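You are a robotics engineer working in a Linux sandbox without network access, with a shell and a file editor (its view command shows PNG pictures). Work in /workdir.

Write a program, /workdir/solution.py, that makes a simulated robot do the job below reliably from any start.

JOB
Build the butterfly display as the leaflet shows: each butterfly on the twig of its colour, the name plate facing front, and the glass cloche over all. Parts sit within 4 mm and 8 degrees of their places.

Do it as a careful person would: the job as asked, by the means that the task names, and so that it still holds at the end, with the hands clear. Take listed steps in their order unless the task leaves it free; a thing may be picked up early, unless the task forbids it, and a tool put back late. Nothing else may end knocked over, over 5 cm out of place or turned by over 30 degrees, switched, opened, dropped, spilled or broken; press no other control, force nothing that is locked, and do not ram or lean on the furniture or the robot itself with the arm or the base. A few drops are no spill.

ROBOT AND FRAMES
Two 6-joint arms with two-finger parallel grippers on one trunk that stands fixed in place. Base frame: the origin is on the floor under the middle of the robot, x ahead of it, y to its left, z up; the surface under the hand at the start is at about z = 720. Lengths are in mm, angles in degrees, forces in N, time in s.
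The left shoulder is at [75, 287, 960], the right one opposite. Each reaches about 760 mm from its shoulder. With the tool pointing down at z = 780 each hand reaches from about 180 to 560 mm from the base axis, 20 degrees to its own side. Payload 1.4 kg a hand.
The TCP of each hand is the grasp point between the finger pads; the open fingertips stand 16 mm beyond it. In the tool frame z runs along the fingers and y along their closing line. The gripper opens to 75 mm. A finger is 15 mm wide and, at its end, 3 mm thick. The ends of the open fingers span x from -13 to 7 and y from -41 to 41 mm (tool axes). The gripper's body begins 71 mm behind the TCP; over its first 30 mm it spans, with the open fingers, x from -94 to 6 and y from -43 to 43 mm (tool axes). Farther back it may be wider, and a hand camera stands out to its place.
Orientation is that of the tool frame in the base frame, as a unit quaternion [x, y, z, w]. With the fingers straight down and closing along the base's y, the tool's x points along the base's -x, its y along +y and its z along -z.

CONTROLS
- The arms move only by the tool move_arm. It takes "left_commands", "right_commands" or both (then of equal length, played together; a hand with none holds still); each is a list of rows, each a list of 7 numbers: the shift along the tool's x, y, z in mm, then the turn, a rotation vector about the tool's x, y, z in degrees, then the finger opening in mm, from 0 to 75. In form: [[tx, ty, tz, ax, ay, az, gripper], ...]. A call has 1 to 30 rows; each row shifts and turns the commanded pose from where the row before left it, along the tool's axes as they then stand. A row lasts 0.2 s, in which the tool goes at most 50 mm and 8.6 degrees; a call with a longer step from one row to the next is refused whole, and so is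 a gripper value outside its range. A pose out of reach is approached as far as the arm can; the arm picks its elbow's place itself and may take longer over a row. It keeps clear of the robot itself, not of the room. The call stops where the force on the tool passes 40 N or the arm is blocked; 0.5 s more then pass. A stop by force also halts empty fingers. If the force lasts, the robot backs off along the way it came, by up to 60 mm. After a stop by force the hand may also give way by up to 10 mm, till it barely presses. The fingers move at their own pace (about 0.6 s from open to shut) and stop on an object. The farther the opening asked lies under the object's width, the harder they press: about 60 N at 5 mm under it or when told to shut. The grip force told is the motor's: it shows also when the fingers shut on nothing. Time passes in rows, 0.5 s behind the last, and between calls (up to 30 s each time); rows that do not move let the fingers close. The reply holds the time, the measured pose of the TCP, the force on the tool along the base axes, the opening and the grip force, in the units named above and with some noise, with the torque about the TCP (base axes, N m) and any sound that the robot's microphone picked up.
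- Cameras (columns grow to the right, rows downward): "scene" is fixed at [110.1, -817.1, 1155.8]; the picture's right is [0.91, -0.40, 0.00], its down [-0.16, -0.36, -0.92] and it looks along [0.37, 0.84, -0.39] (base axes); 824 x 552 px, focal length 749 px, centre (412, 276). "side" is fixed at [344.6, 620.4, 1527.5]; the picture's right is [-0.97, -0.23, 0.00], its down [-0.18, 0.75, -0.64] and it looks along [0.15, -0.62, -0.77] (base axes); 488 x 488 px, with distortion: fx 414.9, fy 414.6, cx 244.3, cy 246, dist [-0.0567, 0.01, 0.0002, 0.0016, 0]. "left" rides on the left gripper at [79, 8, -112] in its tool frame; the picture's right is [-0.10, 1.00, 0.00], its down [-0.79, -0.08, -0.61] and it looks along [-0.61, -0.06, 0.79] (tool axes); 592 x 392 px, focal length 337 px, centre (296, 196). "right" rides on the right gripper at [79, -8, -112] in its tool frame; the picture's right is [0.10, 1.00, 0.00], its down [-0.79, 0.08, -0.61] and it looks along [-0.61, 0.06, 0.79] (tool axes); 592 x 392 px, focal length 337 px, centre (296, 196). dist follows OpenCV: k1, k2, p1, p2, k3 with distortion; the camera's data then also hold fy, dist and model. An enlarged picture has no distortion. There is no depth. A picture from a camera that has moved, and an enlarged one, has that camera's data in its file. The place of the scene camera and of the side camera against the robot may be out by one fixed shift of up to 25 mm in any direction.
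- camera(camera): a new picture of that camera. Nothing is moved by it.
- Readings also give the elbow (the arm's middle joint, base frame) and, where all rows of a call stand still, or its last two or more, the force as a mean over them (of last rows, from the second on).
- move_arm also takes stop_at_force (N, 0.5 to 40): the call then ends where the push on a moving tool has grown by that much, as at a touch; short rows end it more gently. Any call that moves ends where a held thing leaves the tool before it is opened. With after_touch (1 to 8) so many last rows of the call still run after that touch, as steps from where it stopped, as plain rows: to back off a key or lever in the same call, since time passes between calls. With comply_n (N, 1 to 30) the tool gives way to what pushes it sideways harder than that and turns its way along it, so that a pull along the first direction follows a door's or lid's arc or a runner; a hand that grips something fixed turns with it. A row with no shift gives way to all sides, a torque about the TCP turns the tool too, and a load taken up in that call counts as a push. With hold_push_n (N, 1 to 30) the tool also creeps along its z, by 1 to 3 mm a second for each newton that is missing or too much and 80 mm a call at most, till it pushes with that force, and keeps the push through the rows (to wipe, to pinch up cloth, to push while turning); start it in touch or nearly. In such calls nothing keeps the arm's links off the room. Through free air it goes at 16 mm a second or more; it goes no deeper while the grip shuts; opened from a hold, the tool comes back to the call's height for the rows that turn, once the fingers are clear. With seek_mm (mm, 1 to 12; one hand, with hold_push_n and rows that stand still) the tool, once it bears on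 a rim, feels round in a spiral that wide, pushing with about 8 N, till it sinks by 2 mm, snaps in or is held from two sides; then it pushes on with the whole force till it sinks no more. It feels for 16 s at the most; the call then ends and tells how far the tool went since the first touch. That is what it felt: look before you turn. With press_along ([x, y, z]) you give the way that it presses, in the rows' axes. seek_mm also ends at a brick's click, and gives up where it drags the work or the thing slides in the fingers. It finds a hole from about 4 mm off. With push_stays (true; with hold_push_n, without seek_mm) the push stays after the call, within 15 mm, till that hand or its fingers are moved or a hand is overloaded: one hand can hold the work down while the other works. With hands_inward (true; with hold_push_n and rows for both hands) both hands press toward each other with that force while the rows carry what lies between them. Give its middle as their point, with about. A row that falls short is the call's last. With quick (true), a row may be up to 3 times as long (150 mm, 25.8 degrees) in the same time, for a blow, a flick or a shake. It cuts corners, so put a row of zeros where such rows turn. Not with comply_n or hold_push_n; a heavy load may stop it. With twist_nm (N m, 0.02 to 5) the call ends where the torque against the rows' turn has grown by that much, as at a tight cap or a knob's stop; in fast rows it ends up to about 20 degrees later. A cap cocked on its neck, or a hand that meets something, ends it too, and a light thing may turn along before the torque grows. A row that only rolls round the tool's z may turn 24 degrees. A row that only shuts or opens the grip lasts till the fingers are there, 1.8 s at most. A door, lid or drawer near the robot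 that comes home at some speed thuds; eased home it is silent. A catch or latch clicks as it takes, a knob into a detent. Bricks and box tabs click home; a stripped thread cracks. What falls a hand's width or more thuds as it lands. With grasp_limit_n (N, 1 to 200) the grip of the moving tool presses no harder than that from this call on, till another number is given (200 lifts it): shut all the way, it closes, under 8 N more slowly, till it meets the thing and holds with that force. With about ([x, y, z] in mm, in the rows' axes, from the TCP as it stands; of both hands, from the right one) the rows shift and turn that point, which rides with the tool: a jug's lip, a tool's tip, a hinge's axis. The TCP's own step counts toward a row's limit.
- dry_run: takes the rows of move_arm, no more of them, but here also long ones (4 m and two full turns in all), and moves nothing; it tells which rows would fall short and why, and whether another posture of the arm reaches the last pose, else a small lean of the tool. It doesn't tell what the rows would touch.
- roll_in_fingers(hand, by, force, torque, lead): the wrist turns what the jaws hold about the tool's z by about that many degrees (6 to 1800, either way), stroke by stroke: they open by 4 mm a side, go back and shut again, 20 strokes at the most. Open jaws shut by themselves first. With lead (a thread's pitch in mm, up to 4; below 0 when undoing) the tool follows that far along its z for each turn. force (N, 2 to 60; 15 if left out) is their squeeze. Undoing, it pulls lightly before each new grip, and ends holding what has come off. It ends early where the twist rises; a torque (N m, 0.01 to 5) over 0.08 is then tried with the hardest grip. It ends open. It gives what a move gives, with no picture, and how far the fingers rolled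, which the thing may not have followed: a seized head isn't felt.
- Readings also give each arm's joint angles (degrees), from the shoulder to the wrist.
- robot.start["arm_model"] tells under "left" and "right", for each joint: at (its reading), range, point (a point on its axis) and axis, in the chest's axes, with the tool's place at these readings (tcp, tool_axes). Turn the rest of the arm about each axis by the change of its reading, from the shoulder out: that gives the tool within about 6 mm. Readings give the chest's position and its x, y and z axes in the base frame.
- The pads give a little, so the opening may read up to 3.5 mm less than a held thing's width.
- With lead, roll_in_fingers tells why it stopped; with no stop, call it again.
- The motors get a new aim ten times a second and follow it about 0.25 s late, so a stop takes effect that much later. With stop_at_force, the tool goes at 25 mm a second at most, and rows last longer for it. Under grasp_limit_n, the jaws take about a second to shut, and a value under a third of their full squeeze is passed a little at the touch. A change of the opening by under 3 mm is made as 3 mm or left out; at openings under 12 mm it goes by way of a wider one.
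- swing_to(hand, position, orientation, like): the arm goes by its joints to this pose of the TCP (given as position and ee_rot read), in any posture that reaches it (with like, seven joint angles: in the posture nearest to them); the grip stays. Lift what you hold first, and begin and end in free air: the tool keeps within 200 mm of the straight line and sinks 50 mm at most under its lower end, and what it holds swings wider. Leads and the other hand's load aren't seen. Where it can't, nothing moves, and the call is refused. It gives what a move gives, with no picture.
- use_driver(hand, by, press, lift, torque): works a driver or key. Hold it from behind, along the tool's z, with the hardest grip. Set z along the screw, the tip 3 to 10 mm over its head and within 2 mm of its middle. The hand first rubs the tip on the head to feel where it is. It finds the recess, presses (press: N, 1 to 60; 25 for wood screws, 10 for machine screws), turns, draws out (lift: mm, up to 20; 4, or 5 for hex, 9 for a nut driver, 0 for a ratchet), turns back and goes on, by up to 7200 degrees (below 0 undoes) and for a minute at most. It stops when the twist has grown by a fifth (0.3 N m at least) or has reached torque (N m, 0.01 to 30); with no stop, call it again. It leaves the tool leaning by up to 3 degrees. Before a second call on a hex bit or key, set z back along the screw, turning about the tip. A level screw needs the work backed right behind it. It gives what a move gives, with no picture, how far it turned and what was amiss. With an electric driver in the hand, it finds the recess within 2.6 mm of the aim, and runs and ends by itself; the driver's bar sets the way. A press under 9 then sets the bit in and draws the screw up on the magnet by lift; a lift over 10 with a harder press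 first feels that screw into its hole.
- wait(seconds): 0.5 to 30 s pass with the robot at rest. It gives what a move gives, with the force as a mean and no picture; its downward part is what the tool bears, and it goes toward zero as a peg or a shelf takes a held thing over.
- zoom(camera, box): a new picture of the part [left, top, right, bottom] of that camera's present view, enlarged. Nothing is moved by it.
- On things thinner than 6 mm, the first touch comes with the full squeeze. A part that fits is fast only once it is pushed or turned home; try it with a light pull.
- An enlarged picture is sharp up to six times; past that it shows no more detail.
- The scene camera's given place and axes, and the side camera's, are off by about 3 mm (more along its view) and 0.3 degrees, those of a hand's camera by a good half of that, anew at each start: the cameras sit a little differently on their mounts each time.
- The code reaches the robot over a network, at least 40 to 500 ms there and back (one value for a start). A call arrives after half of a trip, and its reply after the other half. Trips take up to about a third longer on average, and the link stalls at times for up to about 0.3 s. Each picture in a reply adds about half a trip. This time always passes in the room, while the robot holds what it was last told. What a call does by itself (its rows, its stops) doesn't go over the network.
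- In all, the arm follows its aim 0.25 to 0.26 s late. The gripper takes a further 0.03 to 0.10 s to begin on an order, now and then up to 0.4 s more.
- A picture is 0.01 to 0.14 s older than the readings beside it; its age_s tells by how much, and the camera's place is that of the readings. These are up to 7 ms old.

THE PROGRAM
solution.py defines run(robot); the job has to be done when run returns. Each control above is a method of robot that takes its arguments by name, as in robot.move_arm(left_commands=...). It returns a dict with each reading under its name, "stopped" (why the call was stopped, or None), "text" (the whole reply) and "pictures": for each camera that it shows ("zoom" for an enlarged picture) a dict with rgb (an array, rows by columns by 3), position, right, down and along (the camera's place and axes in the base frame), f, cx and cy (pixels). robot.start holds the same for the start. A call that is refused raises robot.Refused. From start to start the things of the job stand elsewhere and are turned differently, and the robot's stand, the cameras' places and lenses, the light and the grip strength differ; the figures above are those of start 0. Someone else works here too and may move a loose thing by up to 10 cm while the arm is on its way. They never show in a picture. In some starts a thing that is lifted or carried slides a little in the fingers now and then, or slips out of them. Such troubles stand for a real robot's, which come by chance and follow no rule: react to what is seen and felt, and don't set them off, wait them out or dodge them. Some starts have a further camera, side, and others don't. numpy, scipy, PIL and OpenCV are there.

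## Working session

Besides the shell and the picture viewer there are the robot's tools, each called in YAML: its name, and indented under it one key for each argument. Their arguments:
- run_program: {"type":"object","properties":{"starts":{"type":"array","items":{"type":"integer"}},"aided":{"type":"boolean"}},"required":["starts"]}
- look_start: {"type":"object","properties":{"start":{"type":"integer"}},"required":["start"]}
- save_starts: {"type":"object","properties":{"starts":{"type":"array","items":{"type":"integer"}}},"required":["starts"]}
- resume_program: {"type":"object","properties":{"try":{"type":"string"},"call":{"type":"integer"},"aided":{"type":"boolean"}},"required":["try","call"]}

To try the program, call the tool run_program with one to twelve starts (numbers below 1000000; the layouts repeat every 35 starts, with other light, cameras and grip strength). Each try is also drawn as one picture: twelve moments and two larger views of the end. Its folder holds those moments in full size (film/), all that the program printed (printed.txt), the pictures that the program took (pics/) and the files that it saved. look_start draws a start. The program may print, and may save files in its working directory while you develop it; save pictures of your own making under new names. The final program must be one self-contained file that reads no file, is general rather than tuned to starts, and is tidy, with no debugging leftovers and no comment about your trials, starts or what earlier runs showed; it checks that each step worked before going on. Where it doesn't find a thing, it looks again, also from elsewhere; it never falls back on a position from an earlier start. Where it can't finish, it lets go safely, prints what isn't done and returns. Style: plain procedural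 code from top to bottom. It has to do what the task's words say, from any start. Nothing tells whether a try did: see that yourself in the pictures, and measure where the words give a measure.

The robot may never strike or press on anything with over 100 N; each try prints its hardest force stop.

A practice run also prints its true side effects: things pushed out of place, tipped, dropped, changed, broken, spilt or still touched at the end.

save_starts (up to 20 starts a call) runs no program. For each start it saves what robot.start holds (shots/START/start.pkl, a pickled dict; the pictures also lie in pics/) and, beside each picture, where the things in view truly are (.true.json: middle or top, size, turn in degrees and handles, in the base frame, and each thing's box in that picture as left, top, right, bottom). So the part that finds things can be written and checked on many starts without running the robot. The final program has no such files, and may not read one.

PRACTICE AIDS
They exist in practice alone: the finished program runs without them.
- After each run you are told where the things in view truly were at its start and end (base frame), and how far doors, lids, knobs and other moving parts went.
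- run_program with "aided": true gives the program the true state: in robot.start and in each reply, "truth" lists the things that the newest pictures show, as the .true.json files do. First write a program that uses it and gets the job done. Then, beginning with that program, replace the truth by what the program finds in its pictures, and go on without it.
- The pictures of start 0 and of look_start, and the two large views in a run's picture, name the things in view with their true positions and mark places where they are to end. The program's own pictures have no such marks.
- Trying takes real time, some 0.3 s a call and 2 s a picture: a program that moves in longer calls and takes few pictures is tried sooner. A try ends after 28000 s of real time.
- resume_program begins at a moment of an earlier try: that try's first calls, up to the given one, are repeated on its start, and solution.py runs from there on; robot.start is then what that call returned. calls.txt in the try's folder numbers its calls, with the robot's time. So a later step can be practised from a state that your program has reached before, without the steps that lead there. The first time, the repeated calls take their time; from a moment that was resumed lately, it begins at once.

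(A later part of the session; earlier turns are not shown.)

```bash
cd /workdir && wc -l src/* && cat src/a_geometry.py src/b_shapes.py
```

```text
   229 src/a_geometry.py
   230 src/b_shapes.py
   316 src/c_vision.py
   248 src/d_motion.py
   160 src/e_looking.py
   338 src/f_finding.py
   223 src/g_planning.py
   364 src/h_handling.py
    76 src/z_main.py
  2184 total
"""Builds the butterfly display: ornaments and name plate, lower branch, four
butterflies, upper branch, five butterflies, glass cloche.

Lengths are in mm and angles in degrees. Poses are 4x4 matrices in the table
frame: its origin is the middle of the moss as first seen, x points away from
the name plate's slot and z up.
"""
import itertools

import cv2
import numpy as np
from scipy.spatial import ConvexHull, cKDTree
from scipy.spatial.transform import Rotation

HANDS = ("left", "right")
OTHER = {"left": "right", "right": "left"}
UP = np.array([0.0, 0.0, 1.0])
MOSS_HEIGHT, TRAY, TABLE = 765.0, -36.0, -45.0


class Trouble(Exception):
    """A step did not work; the text says how."""


class HostMissing(Trouble):
    """What a part is to go into is not where it was."""


# ---------------------------------------------------------------- geometry

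def turn(vector):
    return Rotation.from_rotvec(np.radians(vector)).as_matrix()


def turn_of(matrix):
    return np.degrees(Rotation.from_matrix(matrix[..., :3, :3]).as_rotvec())


def frame(rotation=np.eye(3), position=(0, 0, 0)):
    rotation, position = np.asarray(rotation), np.asarray(position)
    shape = np.broadcast_shapes(rotation.shape[:-2], position.shape[:-1])
    pose = np.zeros(shape + (4, 4))
    pose[..., :3, :3], pose[..., :3, 3], pose[..., 3, 3] = rotation, position, 1
    return pose


def shift(*position):
    return frame(position=position if len(position) == 3 else position[0])


def spin(axis, angle):
    """Pose turned about coordinate axis 0, 1 or 2; angle may be an array."""
    angle = np.radians(angle)
    pose = np.tile(np.eye(4), np.shape(angle) + (1, 1))
    a, b = (axis + 1) % 3, (axis + 2) % 3
    pose[..., a, a] = pose[..., b, b] = np.cos(angle)
    pose[..., b, a] = np.sin(angle)
    pose[..., a, b] = -np.sin(angle)
    return pose


def twist(vector):
    return frame(turn(vector[3:6]), vector[:3])


def inv(pose):
    return np.linalg.inv(pose)


def apply(pose, points):
    return np.asarray(points, float) @ pose[:3, :3].T + pose[:3, 3]


def norm(vectors):
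    return np.sqrt(np.einsum("...i,...i", vectors, vectors))


def unit(vectors):
    return vectors / np.maximum(norm(vectors), 1e-9)[..., None]


def tilt_of(pose):
    return np.degrees(np.arccos(np.clip(pose[..., 2, 2], -1, 1)))


def heading(vector):
    return np.degrees(np.arctan2(vector[1], vector[0]))


def wrap(angle):
    return (angle + 180) % 360 - 180


def swing(start, end):
    """The least rotation that takes one direction to another."""
    axis = np.cross(start, end) + [1e-9, 0, 0]
    angle = np.degrees(np.arctan2(norm(axis), np.sum(start * end, axis=-1)))
    return turn(unit(axis) * angle[..., None])


def between(start, end, share):
    rotation = start[:3, :3] @ turn(turn_of(inv(start) @ end) * share)
    return frame(rotation, start[:3, 3] + share * (end[:3, 3] - start[:3, 3]))


def pointing(yaw, pitch=0.0, roll=0.0):
    """Tool axes with the fingers down, then pitched toward the heading yaw."""
    return spin(2, yaw) @ spin(1, -np.asarray(pitch)) @ spin(0, roll) @ spin(1, 180)


def least_squares(residuals, start, rounds, soft):
    """Gauss-Newton fit that discounts residuals beyond soft after two rounds."""
    values = np.array(start, float)
    for index in range(rounds):
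        now = residuals(values)
        slopes = np.array([(residuals(values + step) - now) * 1e3
                           for step in np.eye(len(values)) * 1e-3])
        weights = 1 / (1 + (now / soft) ** 2 * (index > 1))
        values -= np.linalg.solve(slopes * weights @ slopes.T, slopes @ (weights * now))
    return values


# -------------------------------------------------------------- kinematics

SHOULDER = {"left": (60, 300, 960.1), "right": (60, -300, 960.1)}
WRIST_TO_TOOL = shift(166.3, 0, -44) @ spin(1, 90)
STRAIGHT_ELBOW = 13.8
JOINT_LOW = np.array([-110, -88, 2, -88, -88, -118])
JOINT_HIGH = np.array([110, 118, 175, 88, 88, 118])
LINK_MASSES = ((1, 1.5, (0, 0, 132)), (2, 1.0, (122, 0, 30)), (3, 0.45, (74, 0, 40)),
               (4, 0.4, (35, 0, 0)), (6, 0.6, (-40, 0, -90)))
JOINT_FLEX = np.array([0, 0.04, 0.02, 0.36, 0.7, 0])
JOINT_PLAY = np.array([0, 0.1, 0, 0.08, 0.08, 0.04])
FIRST_JOINT_PLAY = 0.1
MOTOR_GIVE = np.array([0, 0.72, 0.72, 5.7, 5.7, 0])
# how far friction holds each motor back, and how fast that builds up when the joint turns round
FRICTION_LAG = np.array([0.1, 0.32, 0.14, 0.1, 0.15, 0.1])
FRICTION_RATE = np.array([0.8, 3.5, 1.2, 0.8, 1.1, 1.1])


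def links(hand, joints):
    """Frames of the six links and of the tool, in the robot's frame."""
    q = np.moveaxis(np.asarray(joints, float), -1, 0)
    steps = [shift(SHOULDER[hand]) @ spin(2, q[0]), shift(20, 0, 0) @ spin(1, q[1]),
             shift(0, 0, 264) @ spin(1, q[2] - 90), shift(245, 0, 60) @ spin(1, q[3]),
             shift(74, 0, 0) @ spin(2, q[4]), spin(0, q[5]), WRIST_TO_TOOL]
    return list(itertools.accumulate(steps, np.matmul))


def joints_for(hand, poses):
    """Elbow-up joint angles for tool poses in the robot's frame; NaN beyond reach."""
    wrist = poses @ inv(WRIST_TO_TOOL)
    x, y, z = np.moveaxis(wrist[..., :3, 3] - SHOULDER[hand], -1, 0)
    first = np.degrees(np.arctan2(y, x))
    local = spin(2, -first) @ wrist
    fifth = np.degrees(np.arcsin(np.clip(local[..., 1, 0], -1, 1)))
    sixth = np.degrees(np.arctan2(-local[..., 1, 2], local[..., 1, 1]))
    dip = np.arctan2(-local[..., 2, 0], local[..., 0, 0])
    dip = np.where(dip < -np.pi / 2, dip + 2 * np.pi, dip)
    out, up = np.hypot(x, y) - 20 - 74 * np.cos(dip), z + 74 * np.sin(dip)
    span, forearm = np.hypot(out, up), np.hypot(245, 60)
    with np.errstate(invalid="ignore"):
        at_shoulder = np.arccos((264 ** 2 + span ** 2 - forearm ** 2) / (2 * 264 * span))
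        at_elbow = np.arccos((264 ** 2 + forearm ** 2 - span ** 2) / (2 * 264 * forearm))
    second = np.degrees(np.arctan2(out, up) - at_shoulder)
    third = 180 - np.degrees(at_elbow - np.arctan2(60, 245))
    fourth = np.degrees(dip) - second - third + 90
    return np.stack([first, second, third, fourth, fifth, sixth], axis=-1)


def joint_room(joints):
    """Degrees to the nearest joint limit; the elbow ends where the arm is straight."""
    room = np.minimum(joints - JOINT_LOW, JOINT_HIGH - joints).min(axis=-1)
    return np.nan_to_num(np.minimum(room, (joints[..., 2] - 24) / 3), nan=-99)


def torques_of(hand, joints, masses):
    """The torques in N m that (link, kg, place) masses put on the joints."""
    frames = links(hand, joints)
    torques = np.zeros(np.shape(joints))
    for link, mass, middle in masses:
        place = frames[link] @ np.r_[middle, 1]
        for joint, axis in enumerate((2, 1, 1, 1, 2, 0)[:link + 1]):
            arm, way = place - frames[joint][..., 3], frames[joint][..., axis]
            lever = arm[..., 0] * way[..., 1] - arm[..., 1] * way[..., 0]
            torques[..., joint] += lever * mass * 0.00981
    return torques


def sag(hand, joints, load):
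    """How far the links hang below the motors' angles under their weight and a load (kg)."""
    torques = torques_of(hand, joints, LINK_MASSES + ((6, load, (0, 0, 0)),))
    return JOINT_FLEX * torques + JOINT_PLAY * np.tanh(torques / 0.05)


def give(arm, joints):
    """How far the soft motors yield to the arm's load."""
    return MOTOR_GIVE * torques_of(arm["hand"], joints, [(6, arm["load"], (0, 0, 9))])


def shortfall(arm, joints):
    """What an almost straight arm loses of the lead that its tool has over the readings."""
    first, bend = np.radians(joints[..., 0]), np.radians(joints[..., 2] - STRAIGHT_ELBOW)
    outward = np.abs(arm["lead"][0] * np.cos(first) + arm["lead"][1] * np.sin(first))
    kept = np.clip(22.5 * np.sin(bend) / (outward + 1e-6), 0, 1)
    return np.multiply.outer(1 - kept, np.r_[arm["lead"], 0])


def true_tool(arm, joints):
    """Where the tool truly is in the table frame at these motor angles."""
    bent = joints + arm["offsets"] + sag(arm["hand"], joints, arm["load"])
    bent[..., 0] += arm["play"]
    return arm["mount"] @ shift(-shortfall(arm, joints)) @ links(arm["hand"], bent)[-1]


def rough_joints(arm, poses, rounds=3):
    """Motor angles for tool poses of the table frame, leaving out the sag."""
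    poses, short = inv(arm["mount"]) @ poses, np.zeros(3)
    for _ in range(rounds):
        joints = joints_for(arm["hand"], shift(short) @ poses) - arm["offsets"]
        short = shortfall(arm, joints)
    return joints


def motor_joints(arm, pose):
    """The motor angles that bring the tool to this pose of the table frame."""
    joints = rough_joints(arm, pose, 10)
    joints[0] -= arm["play"]
    return joints - sag(arm["hand"], joints, arm["load"])


# ------------------------------------------------------------------ shapes

def thinned(points, spacing):
    """Indices of about one point for each cube of that size."""
    return np.unique(np.round(points[:, :3] / spacing), axis=0, return_index=True)[1]


def solid(points, colour=None, spacing=2.0, rough=0.0):
    """A convex piece with its planes and with samples of its edges and its skin.

    rough tells by how many mm the real outline may differ from the piece's.
    """
    hull = ConvexHull(points)
    edges, skin = [], []
    for face, corners in enumerate(hull.simplices):
        normal, (a, b, c) = hull.equations[face, :3], hull.points[corners]
        count = int(max(norm(b - a), norm(c - a)) / spacing * 1.5) + 2
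        u, v = np.array(np.triu_indices(count + 1)) / count
        spots = a + np.outer(u, b - a) + np.outer(1 - v, c - a)
        skin.append(np.c_[spots, np.tile(normal, (len(spots), 1))])
        for corner, other in enumerate(hull.neighbors[face]):
            beside = hull.equations[other, :3]
            if other > face and normal @ beside < 0.9999:
                start, end = hull.points[np.delete(corners, corner)]
                count = int(norm(end - start) / spacing) + 1
                edges += [np.r_[start + (end - start) * share, unit(end - start), normal, beside]
                          for share in (np.arange(count) + 0.5) / count]
    skin, corners = np.concatenate(skin), hull.points[hull.vertices]
    middle = (corners.min(axis=0) + corners.max(axis=0)) / 2
    return dict(planes=np.unique(hull.equations.round(4), axis=0), corners=corners,
                middle=np.r_[middle, 1], size=norm(corners - middle).max(), colour=colour, rough=rough,
                edges=np.array(edges), skin=skin[thinned(skin, spacing)])


def ring(radius, height, at=(0, 0), sides=24):
    angles = np.arange(sides) * 2 * np.pi / sides
    return np.c_[at[0] + radius * np.cos(angles), at[1] + radius * np.sin(angles),
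                 np.full(sides, height)]


def lathe(profile, colour=None, at=(0, 0), sides=24, spacing=2.0, rough=0.0):
    """A round piece from (radius, height) pairs."""
    return solid(np.concatenate([ring(*step, at, sides) for step in profile]), colour, spacing, rough)


def disc(radius, height, colour, at=(0, 0)):
    return lathe([(radius, height - 0.03), (radius, height + 0.03)], colour, at)


def box(xs, ys, zs, colour=None, spacing=2.0):
    return solid(list(itertools.product(xs, ys, zs)), colour, spacing)


def slot(x, y, z, half_x, half_y):
    return box((x - half_x, x + half_x), (y - half_y, y + half_y), (z - 0.03, z + 0.03), "hole")


def prism(outline, heights, colour):
    return solid([(*corner, height) for corner in outline for height in heights], colour)


def depth_in(piece, points):
    """How far points lie inside a piece; below zero they lie outside."""
    return -(points @ piece["planes"][:, :3].T + piece["planes"][:, 3]).max(axis=1)


def shape(pieces, *bounds):
    """Joins pieces and keeps the samples that no other piece covers; bounds widen what it rests on."""
    joined = dict(pieces=pieces)
    for kind, cover in (("edges", 0.1), ("skin", 0.01)):
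        samples = np.concatenate([piece[kind] for piece in pieces])
        owner = np.repeat(np.arange(len(pieces)), [len(piece[kind]) for piece in pieces])
        bare = np.max([depth_in(piece, samples[:, :3]) for piece in pieces], axis=0) < cover
        joined[kind], joined[kind + "_owner"] = samples[bare], owner[bare]
    joined["colours"] = np.array([piece["colour"] or "" for piece in pieces])
    joined["rough"] = np.array([piece["rough"] if piece["colour"] else np.inf for piece in pieces])
    corners = np.concatenate([piece["corners"] for piece in pieces] + list(bounds))
    joined["middle"] = (corners.min(axis=0) + corners.max(axis=0)) / 2
    joined["radius"] = norm(corners - joined["middle"]).max()
    joined["hull"] = solid(corners[thinned(corners, 3)], spacing=50)
    joined["cloud"] = joined["skin"][thinned(joined["skin"], 2.5 + joined["radius"] / 150), :3]
    return joined


def key_outline(half):
    """The branches' pegs and sockets: a square with two corners cut off."""
    return np.array([(1, 1), (1, -1), (-0.29, -1), (-1, -0.29), (-1, 0.29), (-0.29, 1)]) * half


def polar(radius, angle):
    return radius * np.array([np.cos(np.radians(angle)), np.sin(np.radians(angle))])


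LOWER_SLEEVES = {"green": (48, -32, 46.8), "white": (48, 32, 46.8),
                 "orange": (52, -90, 46.8), "blue": (52, 90, 46.8)}
UPPER_SLEEVES = {"purple": (0, 0, 70), "teal": (40, -58, 50.4), "pink": (40, 58, 50.4),
                 "red": (40, -132, 50.4), "yellow": (40, 132, 50.4)}
RINGS = {"fir cone": (-34, -43), "toadstool": (-34, 43), "snail": (-34, 0)}
SLOT_X, TRUNK_X = -59.55, 4.0
SNAIL_TOP = float(__import__("os").environ.get("TOP", 31))


def branch_shape(trunk, sleeves):
    pieces = trunk + [prism(key_outline(6.5), (0, 12.5), "wood")]
    for colour, (radius, angle, top) in sleeves.items():
        at = polar(radius, angle)
        pieces += [lathe([(6.1, top - 12), (6.1, top)], colour, at),
                   disc(2.4, top, "hole", at),
                   lathe([(5.9, top - 15.5), (5.9, top - 12)], None, at, 12)]
        if radius:
            joints = [apply(spin(2, angle) @ shift(out, 0, height) @ spin(1, 70), ring(size, 0, sides=10))
                      for out, height, size in ((8, top - 26, 5.3), (radius / 2 + 3, top - 21.5, 4.5),
                                                (radius, top - 13, 3.4))]
            pieces += [solid(np.r_[joints[0], joints[1]], "twig", 3, 0.8),
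                       solid(np.r_[joints[1], joints[2]], "twig", 3, 0.8)]
    return shape(pieces)


def butterfly_shape(colour):
    fore = [(1, 39.4), (1, 41.5), (12.1, 57.2), (15.5, 56.7), (18.7, 55), (21, 52.2), (22.2, 48.5),
            (21.8, 45), (20.3, 41.8), (17.8, 39.3)]
    hind = [(1, 41), (2.6, 28.5), (6.5, 27.4), (10.3, 28.3), (13.3, 30.5), (15.2, 33.7), (15.4, 37),
            (14.3, 41)]
    patch = [(2, 36), (4, 30.5), (9, 31), (16.5, 43), (17, 49), (11, 52.5), (2, 41.5)]
    pieces = [lathe([(6, 12), (6, 21.5), (2.7, 25.5)], "brown"),
              lathe([(1.3, 0), (2, 3), (2, 12.5)], "pin", sides=12, spacing=1),
              lathe([(0.9, 25), (1.7, 43), (1.1, 48.3)], "black", sides=8, rough=0.2)]
    for side in (-1, 1):
        for corners, half, shade, rough in ((fore, 0.35, "wing", 0.4), (hind, 0.2, "wing", 0.4),
                                            (patch, 0.4, colour, np.inf)):
            corners = [(x, side * y, z) for y, z in corners for x in (-half, half)]
            pieces.append(solid(corners, shade, rough=rough))
    return shape(pieces)


def ornament_shape(pieces, *bounds):
    return shape([*pieces, lathe([(1.6, 0), (3, 3.5), (3, 9.5)], "wood", sides=16, spacing=1)], *bounds)


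def whorl(first, last):
    """The snail's spiral tube between two angles from its mouth."""
    mouth = apply(shift(3.36, 0, -15.6) @ spin(0, 90), ring(1, 0, sides=16) * (9.25, 7.1, 1))
    return solid(np.concatenate([apply(shift(0, 0, SNAIL_TOP) @ spin(2, angle), mouth * np.exp(-angle / 706))
                                 for angle in range(first, last + 1, 20 + first // 40)]), "shell", rough=0.3)


def base_shape():
    pieces = [lathe([(73.1, 0), (76, -12)], "moss", sides=90, spacing=6),
              lathe([(100, TRAY), (100, -20), (93, -4)], "mahogany", sides=36, spacing=4, rough=np.inf),
              slot(SLOT_X, 0, 0, 3, 28.5), slot(TRUNK_X, 0, 0, 6.9, 6.9)]
    for at, colour in zip(RINGS.values(), ("brown", "red", "yellow")):
        pieces += [disc(6.16, 0.15, colour, at), disc(3.27, 0.18, "hole", at)]
    return shape(pieces)


def tray_shape():
    """The racks and stands that are fixed on the tray."""
    blocks = [((x - 11, x + 11), (y - 95, y + 95), -20) for x, y in RACKS]
    blocks += [((x - 20, x + 20), (y - 20, y + 20), -20) for x, y in STANDS.values()]
    blocks += [((-151, -129), (-36, 36), -24), ((-111, -89), (265, 415), -22)]
    holes = [disc(2.4, -20, "hole", at) for at in RACK_HOLES] + [slot(-140, 0, -24, 3, 28.5)]
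    holes += [slot(x, y, -20, 6.9, 6.9) for x, y in STANDS.values()]
    return shape([box(xs, ys, (TRAY, top), "wood", 3) for xs, ys, top in blocks] + holes)


RACKS = ((55, -215), (-20, -260), (-95, -305))
RACK_HOLES = [(x, y + step) for x, y in RACKS for step in (-75, 0, 75)]
STANDS = {"lower branch": (-85, 190), "upper branch": (75, 180)}
FINGERTIP = [(5.5, 37.5, 15.7), (5.5, 39.9, 15.7), (-6.5, 37.5, 15.5), (6.5, 43.3, -3.9), (6.5, 37.5, -3.9)]
SHAPES = {
    "base": base_shape(),
    "tray": tray_shape(),
    "fingertips": shape([solid([(x, side * y, z) for x, y, z in FINGERTIP], "finger", 1) for side in (-1, 1)]),
    "fir cone": ornament_shape([lathe([(4, 9.3), (8.2, 12.3), (10.3, 17), (10.7, 22), (9.9, 28), (6.9, 36.5),
                                       (2.6, 43)], "scales", rough=1.0)]),
    "toadstool": ornament_shape([lathe([(12.5, 30), (12.3, 33), (9.8, 37), (5, 40), (1, 41)], "red"),
                                 lathe([(6.8, 8), (5.4, 30.5)], "stem")]),
    "snail": ornament_shape([whorl(120, 400), whorl(0, 160), whorl(360, 770), whorl(720, 1500),
                             lathe([(6, 8), (6, 12)], "olive")], ring(11, 12), ring(11, 31)),
    "name plate": shape([box((-2.5, 2.5), (-28, 28), (0, 29), "black"),
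                         box((-2.53, -2.47), (-25, 25), (10, 27), "gold")]),
    "lower branch": branch_shape([lathe([(14.3, 12), (13.8, 38), (12.8, 64)], "bark", spacing=3, rough=0.3),
                                  disc(12.7, 64, "wood"),
                                  prism(key_outline(6.9), (64, 64.06), "hole")], LOWER_SLEEVES),
    "upper branch": branch_shape([lathe([(12.8, 12), (10.8, 33), (8.3, 54.5)], "bark", spacing=3, rough=0.4)],
                                 UPPER_SLEEVES),
    "cloche": shape([lathe([(7, 190), (13, 195), (13, 207), (6, 212.5)], "knob", rough=0.4),
                     lathe([(81.75, 0.47), (81.75, 0.53)], "rim", sides=90, spacing=4),
                     lathe([(83, 1), (83, 128), (77, 149), (59, 167), (32, 179), (5, 183)], None,
                           sides=36, spacing=5)]),
    **{colour + " butterfly": butterfly_shape(colour) for colour in (*LOWER_SLEEVES, *UPPER_SLEEVES)},
}


def finger_pieces(side):
    """One finger with its slide, shut, in the tool's frame."""
    cuts = [(16, -6, 3), (0, -22, 8), (-30, -50, 21), (-57, -96, 28), (-85, -96, 28)]
    return [solid([(x, side * y, z) for z, back, thick in cuts[first:last]
                   for x in (back, 6.5) for y in (0, thick)], spacing=8)
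            for first, last in ((0, 2), (1, 3), (2, 4), (3, 5))]


FINGERS = {side: finger_pieces(side) for side in (-1, 1)}
PALM = [box((-96, 7), (-45, 45), (-100, -68), spacing=12),
        lathe([(30, -85), (30, -195)], at=(-43, 0), sides=10, spacing=12),
        box((62, 104), (-28, 28), (-143, -96), spacing=12),
        box((-20, 70), (-14, 14), (-133, -107), spacing=12)]
ARM_PIECES = {2: box((-35, 280), (-38, 38), (-20, 95), spacing=16),
              3: box((-35, 110), (-38, 38), (-35, 75), spacing=16)}


def hand_pieces(opening):
    """The gripper's pieces, each with its place in the tool's frame."""
    fingers = [(piece, shift(0, side * opening / 2, 0)) for side in FINGERS for piece in FINGERS[side]]
    return fingers + [(piece, np.eye(4)) for piece in PALM]


def arm_pieces(arm, joints, opening):
    """The pieces of a whole arm, each with its place in the table frame."""
    frames = links(arm["hand"], joints + arm["offsets"])
    tool = true_tool(arm, joints)
    return ([(piece, tool @ place) for piece, place in hand_pieces(opening)]
            + [(piece, arm["mount"] @ frames[link]) for link, piece in ARM_PIECES.items()])


def placed_pieces(name, pose):
    """The pieces of a thing that hide what is behind them."""
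    return [(piece, pose) for piece in SHAPES[name]["pieces"] if name != "cloche"]
```

```bash
cd /workdir && cat src/c_vision.py
```

```text
# ------------------------------------------------------------------ vision

# hue, half width of hue, least and most saturation, least and most brightness
COLOURS = {
    "moss": (76, 18, 0.40, 0.85, 0.15, 0.9), "green": (115, 22, 0.45, 1, 0.15, 1),
    "teal": (175, 20, 0.40, 1, 0.12, 1), "blue": (227, 16, 0.50, 1, 0.15, 1),
    "purple": (273, 18, 0.38, 1, 0.12, 1), "pink": (340, 14, 0.25, 0.62, 0.3, 1),
    "red": (4, 10, 0.64, 1, 0.15, 1), "orange": (25, 7, 0.74, 1, 0.33, 1),
    "yellow": (47, 8, 0.62, 1, 0.25, 1), "gold": (40, 6, 0.6, 0.9, 0.2, 0.85),
    "olive": (42, 10, 0.45, 0.8, 0.12, 0.6), "brown": (24, 5, 0.53, 0.88, 0.08, 0.48),
    "bark": (27, 7, 0.33, 0.62, 0.1, 0.55), "twig": (27, 7, 0.33, 0.62, 0.1, 0.55),
    "wood": (31, 6, 0.38, 0.7, 0.25, 1), "white": (30, 180, 0, 0.17, 0.35, 1),
    "stem": (35, 25, 0.08, 0.42, 0.2, 1), "pin": (30, 180, 0, 0.4, 0.1, 1),
    "shell": (43, 6, 0.62, 0.9, 0.25, 1), "mahogany": (16, 8, 0.4, 0.85, 0.08, 0.6),
    "wing": (30, 180, 0, 0.45, 0, 0.5), "scales": (23, 6, 0.4, 0.9, 0.03, 0.72),
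    "black": (30, 180, 0, 1, 0, 0.2), "finger": (30, 180, 0, 0.35, 0, 0.35),
}
MOSS_RGB, DIMMEST = np.array([0.37, 0.42, 0.215]), 0.04
# how far from the expected outline edges are sought, round by round
NEAR, FAR = (2.5, 1.5, 0.8, 0.6), (8, 6, 4, 2.5, 1.5, 0.8)


def picture_from(shot, pose, point, balance, fingers, other_arm):
    """A picture with its camera's pose, its pixels per mm at a point and what blocks its view.

    The fingers' pieces are placed in the camera's frame, the other arm's in the table frame.
    """
    rgb = cv2.GaussianBlur(shot["rgb"].astype(np.float32), (0, 0), 0.8) * np.float32(balance / 255)
    return dict(log=np.log(rgb + DIMMEST), pose=pose, f=shot["f"], centre=np.array([shot["cx"], shot["cy"]]) - 0.5,
                scale=shot["f"] / norm(point - pose[:3, 3]), fingers=fingers, other_arm=other_arm, maps={})


def project(picture, points):
    local = (points - picture["pose"][:3, 3]) @ picture["pose"][:3, :3]
    return local[..., :2] / np.maximum(local[..., 2:], 1) * picture["f"] + picture["centre"]


def rays(picture, pixels):
    flat = (np.asarray(pixels) - picture["centre"]) / picture["f"]
    return unit(np.c_[flat, np.ones(len(flat))] @ picture["pose"][:3, :3].T)


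def inside(picture, pixels, border=2):
    size = np.array(picture["log"].shape[1::-1])
    return ((pixels > border) & (pixels < size - 1 - border)).all(axis=-1)


def sample(image, pixels):
    """The image's values at an array of rows by columns of pixel positions."""
    return cv2.remap(image, pixels.astype(np.float32), None, cv2.INTER_LINEAR,
                     borderMode=cv2.BORDER_REPLICATE)


def brush(picture, size):
    """A round kernel about size mm across."""
    return cv2.getStructuringElement(cv2.MORPH_ELLIPSE, (int(size * picture["scale"] / 2) * 2 + 3,) * 2)


def rim_lines(picture):
    """Thin lines that are greener than what lies beside them, as the edge of the glass is."""
    green = cv2.GaussianBlur(picture["log"][..., 1] - picture["log"][..., 0], (0, 0), 0.8)
    return np.tanh(np.maximum(cv2.morphologyEx(green, cv2.MORPH_TOPHAT, brush(picture, 7)) - 0.025, 0) / 0.08)


def mottled(picture, image):
    """The broad and mottled patches of an image, with their gaps filled."""
    shade, size = np.uint8(np.clip(picture["log"][..., 0] * 70 + 230, 0, 255)), len(brush(picture, 4))
    mottle = cv2.blur(np.float32(cv2.absdiff(shade, cv2.medianBlur(shade, size)).clip(0, 6)), (size, size))
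    image = cv2.morphologyEx(image, cv2.MORPH_CLOSE, brush(picture, 0.6)) * np.clip(mottle - 1.3, 0, 1)
    return cv2.morphologyEx(image, cv2.MORPH_OPEN, brush(picture, 3))


def colour_map(picture, colour, blur=0):
    """For each pixel, from 0 to 255, how well it matches a colour; the latest maps are kept."""
    maps = picture["maps"]
    if (colour, blur) in maps:
        image = maps.pop((colour, blur))
    elif blur:
        image = cv2.blur(colour_map(picture, colour), (2 * blur + 1, 2 * blur + 1))
    elif colour == "rim":
        image = np.uint8(255 * rim_lines(picture))
    else:
        hue, saturation, value = cv2.split(cv2.cvtColor(np.exp(picture["log"]) - DIMMEST, cv2.COLOR_RGB2HSV))
        middle, width, pale, deep, dark, bright = COLOURS[colour]
        misses = [(np.abs(wrap(hue - middle)) - width) / (0.5 * width), (pale - saturation) / 0.08,
                  (saturation - deep) / 0.08, (dark - value) / 0.07, (np.minimum(value, 1) - bright) / 0.12]
        image = np.clip(1 - np.max(misses, axis=0), 0, 1)
        image = np.uint8(255 * (mottled(picture, image) if colour == "scales" else image))
    if len(maps) > 18:
        del maps[next(iter(maps))]
    maps[colour, blur] = image
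    return image


def likeness(picture, colour, pixels, blur=0):
    """From 0 to 1, how well the picture matches a colour at these pixels."""
    return sample(colour_map(picture, colour, blur), pixels) / 255


def hidden(eye, points, blockers):
    """Which points cannot be seen from the eye because of (piece, pose) blockers."""
    blocked = np.zeros(len(points), bool)
    balls = np.array([pose @ piece["middle"] for piece, pose in blockers]).reshape(-1, 4)[:, :3] - eye
    sizes = np.array([piece["size"] for piece, _ in blockers])
    along = unit(points - eye) @ balls.T
    crossed = (norm(balls) ** 2 - along ** 2 < sizes ** 2) & (along - sizes < norm(points - eye)[:, None])
    for index in np.flatnonzero(crossed.any(axis=0)):
        (piece, pose), near = blockers[index], np.flatnonzero(crossed[:, index] & ~blocked)
        normals = piece["planes"][:, :3] @ pose[:3, :3].T
        offsets = piece["planes"][:, 3] + 0.25 - normals @ pose[:3, 3]
        start, end = points[near] @ normals.T + offsets, normals @ eye + offsets
        share = start / (start - end + 1e-9)
        enters = np.where(start > 0, np.where(end > 0, 2, share), 0).max(axis=1)
        leaves = np.where((start <= 0) & (end > 0), share, 1).min(axis=1)
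        blocked[near] = enters < leaves
    return blocked


def unseen(picture, points, blockers):
    """Which points lie behind the blockers or the robot's hands in a picture."""
    fingers = [(piece, picture["pose"] @ place) for piece, place in picture["fingers"]]
    return hidden(picture["pose"][:3, 3], points, [*blockers, *fingers, *picture["other_arm"]])


def outline(picture, name, pose, blockers):
    """The visible silhouette samples of a shape's pieces: place, tangent, outward, piece."""
    model, eye = SHAPES[name], picture["pose"][:3, 3]
    edges, owners = model["edges"], model["edges_owner"]
    view = apply(inv(pose), eye) - edges[:, :3]
    first, second = np.sum(edges[:, 6:9] * view, axis=1), np.sum(edges[:, 9:] * view, axis=1)
    keep = np.flatnonzero((first * second < 0) & np.isfinite(model["rough"][owners]))
    keep = keep[inside(picture, project(picture, apply(pose, edges[keep, :3])))]
    keep = keep[~unseen(picture, apply(pose, edges[keep, :3]), placed_pieces(name, pose) + blockers)]
    outward = edges[keep, 6:9] * np.abs(second[keep, None]) + edges[keep, 9:] * np.abs(first[keep, None])
    return edges[keep, :3], edges[keep, 3:6], unit(outward), owners[keep]


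def find_edges(picture, points, tangents, outward, colours, reach):
    """Searches across each silhouette sample, reach mm each way, for the edge in the picture.

    Gives the normals of the planes through the eye and those edges, and their strengths.
    """
    eye, pixels = picture["pose"][:3, 3], project(picture, points)
    across = np.cross(tangents, points - eye)
    across = unit(across * np.sign(np.sum(across * outward, axis=1))[:, None])
    normals = unit(project(picture, points + 0.05 * across) - pixels)
    spans = np.clip(reach * picture["f"] / norm(points - eye), 2, 40)[:, None]
    steps = np.arange(-int(spans.max()) - 4, int(spans.max()) + 5)
    line = pixels[:, None] + steps[:, None] * normals[:, None]
    profile = sample(picture["log"], line)
    change = profile[:, 4:-2] - profile[:, 2:-4]
    grey = change.mean(axis=2)
    contrast = np.hypot(grey, 1.5 * norm(change - grey[..., None]))
    strength = np.zeros_like(contrast)
    for colour in set(colours):
        rows = colours == colour
        if colour == "hole":
            contrast[rows] = np.maximum(grey[rows], 0)
            match = 1.0
        elif colour == "rim":
            contrast[rows] = likeness(picture, colour, line[rows], 1)[:, 3:-3] / 3
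            match = 1.0
        elif colour == "knob":
            contrast[rows] = 2 * np.maximum(change[rows, :, 0] - change[rows, :, 1], 0)
            match = 1.0
        elif colour == "scales":
            like = likeness(picture, colour, line[rows], int(picture["scale"] / 2) + 1)
            contrast[rows] = np.maximum(like[:, :-6] - like[:, 6:], 0) ** 2
            match = 1.0
        else:
            like = likeness(picture, colour, line[rows])
            match = (0.2 + 0.8 * np.maximum(like[:, :-6], like[:, 1:-5])) * (1 - 0.6 * like[:, 6:])
        strength[rows] = match * contrast[rows] / (contrast[rows] + 0.15)
    before, at, after = contrast[:, :-2], contrast[:, 1:-1], contrast[:, 2:]
    strength = strength[:, 1:-1] * ((at >= before) & (at > after))
    strength *= np.abs(steps[4:-4]) <= spans
    best = np.arange(len(points)), (strength * (1 - 0.4 * (steps[4:-4] / spans) ** 2)).argmax(axis=1)
    fine = (before - after)[best] / np.minimum(2 * (before - 2 * at + after)[best], -1e-6)
    found = pixels + (steps[4:-4][best[1]] + np.clip(fine, -0.5, 0.5))[:, None] * normals
    planes = unit(np.cross(rays(picture, found), tangents))
    return planes, strength[best] * inside(picture, found)


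def moved(pose, step, centre):
    """The pose shifted and turned about a centre; step holds mm and degrees, table axes."""
    rotation = turn(step[..., 3:])
    return frame(rotation, centre - (rotation @ centre[..., None])[..., 0] + step[..., :3]) @ pose


def fit_edges(pictures, name, pose, doubt, blockers=(), reaches=NEAR, slack=(0.7, 0.12)):
    """Fits a thing's pose within its doubt, and the cameras' within their slack, to the edges seen.

    Doubt and slack are in mm and degrees. Gives the pose, the share of its outline
    that was found, the pictures with their new camera poses and the information matrix.
    """
    model, views = SHAPES[name], [dict(picture) for picture in pictures]
    prior = np.concatenate([np.repeat(each, 6 // len(each)) for each in [doubt] + [slack] * len(views)]) ** -2.0
    total = np.zeros(len(prior))
    for index, reach in enumerate(reaches):
        if index % 2 == 0:
            outlines = [outline(view, name, pose, list(blockers)) for view in views]
        found = {}
        for k, (view, (points, tangents, outward, owners)) in enumerate(zip(views, outlines), 1):
            if len(points) > 3:
                planes, strength = find_edges(view, apply(pose, points), tangents @ pose[:3, :3].T,
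                                              outward @ pose[:3, :3].T, model["colours"][owners],
                                              reach + model["rough"][owners])
                found[k] = points, planes @ view["pose"][:3, :3], strength, owners
        for _ in range(3):
            centres = [apply(pose, model["middle"])] + [view["pose"][:3, 3] for view in views]
            matrix, vector, (good, count) = np.diag(prior), prior * total, np.zeros((2, len(views), len(model["rough"])))
            for k, (points, planes, strength, owners) in found.items():
                points, planes = apply(pose, points), planes @ views[k - 1]["pose"][:3, :3].T
                misses = np.sum(planes * (points - centres[k]), axis=1)
                grain = 0.2 + model["rough"][owners] + 0.5 * norm(centres[0] - centres[k]) / views[k - 1]["f"]
                weights = strength / (1 + (misses / np.maximum(0.3 * reach, 0.6 * grain)) ** 2) / grain ** 2
                slopes = np.zeros((len(points), len(prior)))
                for mover, sign in ((0, 1), (k, -1)):
                    slopes[:, 6 * mover:6 * mover + 6] = sign * np.c_[
                        planes, np.radians(np.cross(points - centres[mover], planes))]
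                matrix, vector = matrix + slopes.T * weights @ slopes, vector + slopes.T @ (weights * misses)
                np.add.at(good[k - 1], owners, (strength > 0.15) & (np.abs(misses) < 1.5 * grain))
                np.add.at(count[k - 1], owners, 1)
            steps = -np.linalg.solve(matrix, vector).reshape(-1, 6)
            total += steps.ravel()
            pose = moved(pose, steps[0], centres[0])
            for view, step, centre in zip(views, steps[1:], centres[1:]):
                view["pose"] = moved(view["pose"], step, centre)
    return dict(pose=pose, pictures=views, information=matrix, support=good.sum() / (count.sum() + 10),
                found=good.sum(axis=1), sought=count.sum(axis=1),
                piece_shares=(good.sum(axis=0) + 3) / (count.sum(axis=0) + 10))


RANDOM = np.random.default_rng(0)
UNTELLING = (None, "hole", "pin", "twig", "wing", "knob")
FAINT = ("stem", "wood", "olive", "black")


def telling_spots(name):
    """Skin samples, about as many of each piece with a telling colour: place, normal, weight.

    An ornament also has spots round its body, which count against that colour.
    """
    model, chosen = SHAPES[name], []
    for index, piece in enumerate(model["pieces"]):
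        if piece["colour"] not in UNTELLING:
            own = RANDOM.permutation(np.flatnonzero(model["skin_owner"] == index))
            chosen += list(own[:100 if index == 0 else 25 if piece["colour"] in FAINT else 50])
    spots, colours = np.c_[model["skin"][chosen], np.ones(len(chosen))], model["colours"][model["skin_owner"][chosen]]
    halo = spots[:100 * (name in RINGS)] * (1, 1, 1, 1, 1, 1, -1)
    halo[:, :3] += 2.5 * halo[:, 3:6]
    return np.r_[spots, halo], np.r_[colours, colours[:len(halo)]]


SPOTS = {name: telling_spots(name) for name in SHAPES}
SPOTS["cloche"] = np.c_[ring(81.75, 0.5, sides=150), np.tile((0, 0, 1, 1), (150, 1))], np.full(150, "rim")


def spots_in_sight(picture, name, pose, blockers):
    """The spots that are in sight, and some beside the outline that count against a colour."""
    (spots, colours), eye = SPOTS[name], picture["pose"][:3, 3]
    seen = ~unseen(picture, apply(pose, spots[:, :3]), placed_pieces(name, pose) + blockers) & (spots[:, 6] > 0)
    points, _, outward, owners = outline(picture, name, pose, blockers)
    shades, view = SHAPES[name]["colours"][owners], unit(apply(inv(pose), eye) - points)
    outward = unit(outward - view * np.sum(outward * view, axis=1)[:, None])
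    halo = RANDOM.permutation(np.flatnonzero(~np.isin(shades, [*UNTELLING[1:], "rim"])))[:seen.sum() // 3]
    return (np.r_[spots[seen], np.c_[points + 2 * outward, outward, -np.ones(len(view))][halo]],
            np.r_[colours[seen], shades[halo]])


def colour_tallies(pictures, spot_sets, poses, blur):
    """For each colour and pose, how many spots agree with the pictures and how many are seen."""
    tallies, axes = {}, np.swapaxes(poses[:, :3, :3], 1, 2)
    for picture, (spots, colours) in zip(pictures, spot_sets):
        points = spots[:, :3] @ axes + poses[:, None, :3, 3]
        view, pixels = picture["pose"][:3, 3] - points, project(picture, points)
        facing = np.einsum("...i,...i", unit(view), spots[:, 3:6] @ axes)
        facing = np.where(spots[:, 6] > 0, 3 * facing, 2 - 5 * np.abs(facing))
        weights = spots[:, 6] * np.clip(facing, 0, 1) * inside(picture, pixels)
        size = int(blur * picture["f"] / norm(picture["pose"][:3, 3] - poses[0, :3, 3]))
        for colour in set(colours):
            rows = colours == colour
            agreed = likeness(picture, colour, pixels[:, rows], size) * weights[:, rows]
            counts = np.array([agreed, np.maximum(weights[:, rows], 0)]).sum(axis=2)
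            tallies[colour] = tallies.get(colour, 0) + counts
    return tallies


def colour_scores(pictures, spot_sets, poses, blur):
    """For each pose, up to 1, how well the colours in the pictures agree with the spots."""
    agreed, seen = sum(colour_tallies(pictures, spot_sets, poses, blur).values(), np.zeros((2, len(poses))))
    return agreed / (seen + 8)


def search(pictures, name, seeds, doubt, blockers=None, rounds=7, count=400):
    """Improves poses by trial: copies the best ones with ever smaller random changes.

    doubt gives the first changes in mm and degrees. With blockers the seeds lie
    close together, and only what is in sight at the first counts. Gives pose and score.
    """
    spot_sets = [SPOTS[name] if blockers is None else spots_in_sight(picture, name, seeds[0], blockers)
                 for picture in pictures]
    poses, spread = np.asarray(seeds), np.repeat(doubt, 6 // len(doubt))
    middle = np.r_[SHAPES[name]["middle"], 1]
    for index in range(rounds + 1):
        scores = colour_scores(pictures, spot_sets, poses, 2.0 if index < 4 else 0.7)
        if blockers is not None:
            strays = np.c_[((poses - seeds[0]) @ middle)[:, :3], turn_of(poses @ inv(seeds[0]))]
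            scores -= 0.006 * norm(strays / spread) ** 2
        best = poses[np.argsort(-scores)[:count // 16]]
        parents = best[RANDOM.integers(len(best), size=count)]
        steps = RANDOM.normal(size=(count, 6)) * spread * 0.7 ** index
        poses = np.concatenate([best, moved(parents, steps, (parents @ middle)[:, :3])])
    return best[0], scores.max()
```

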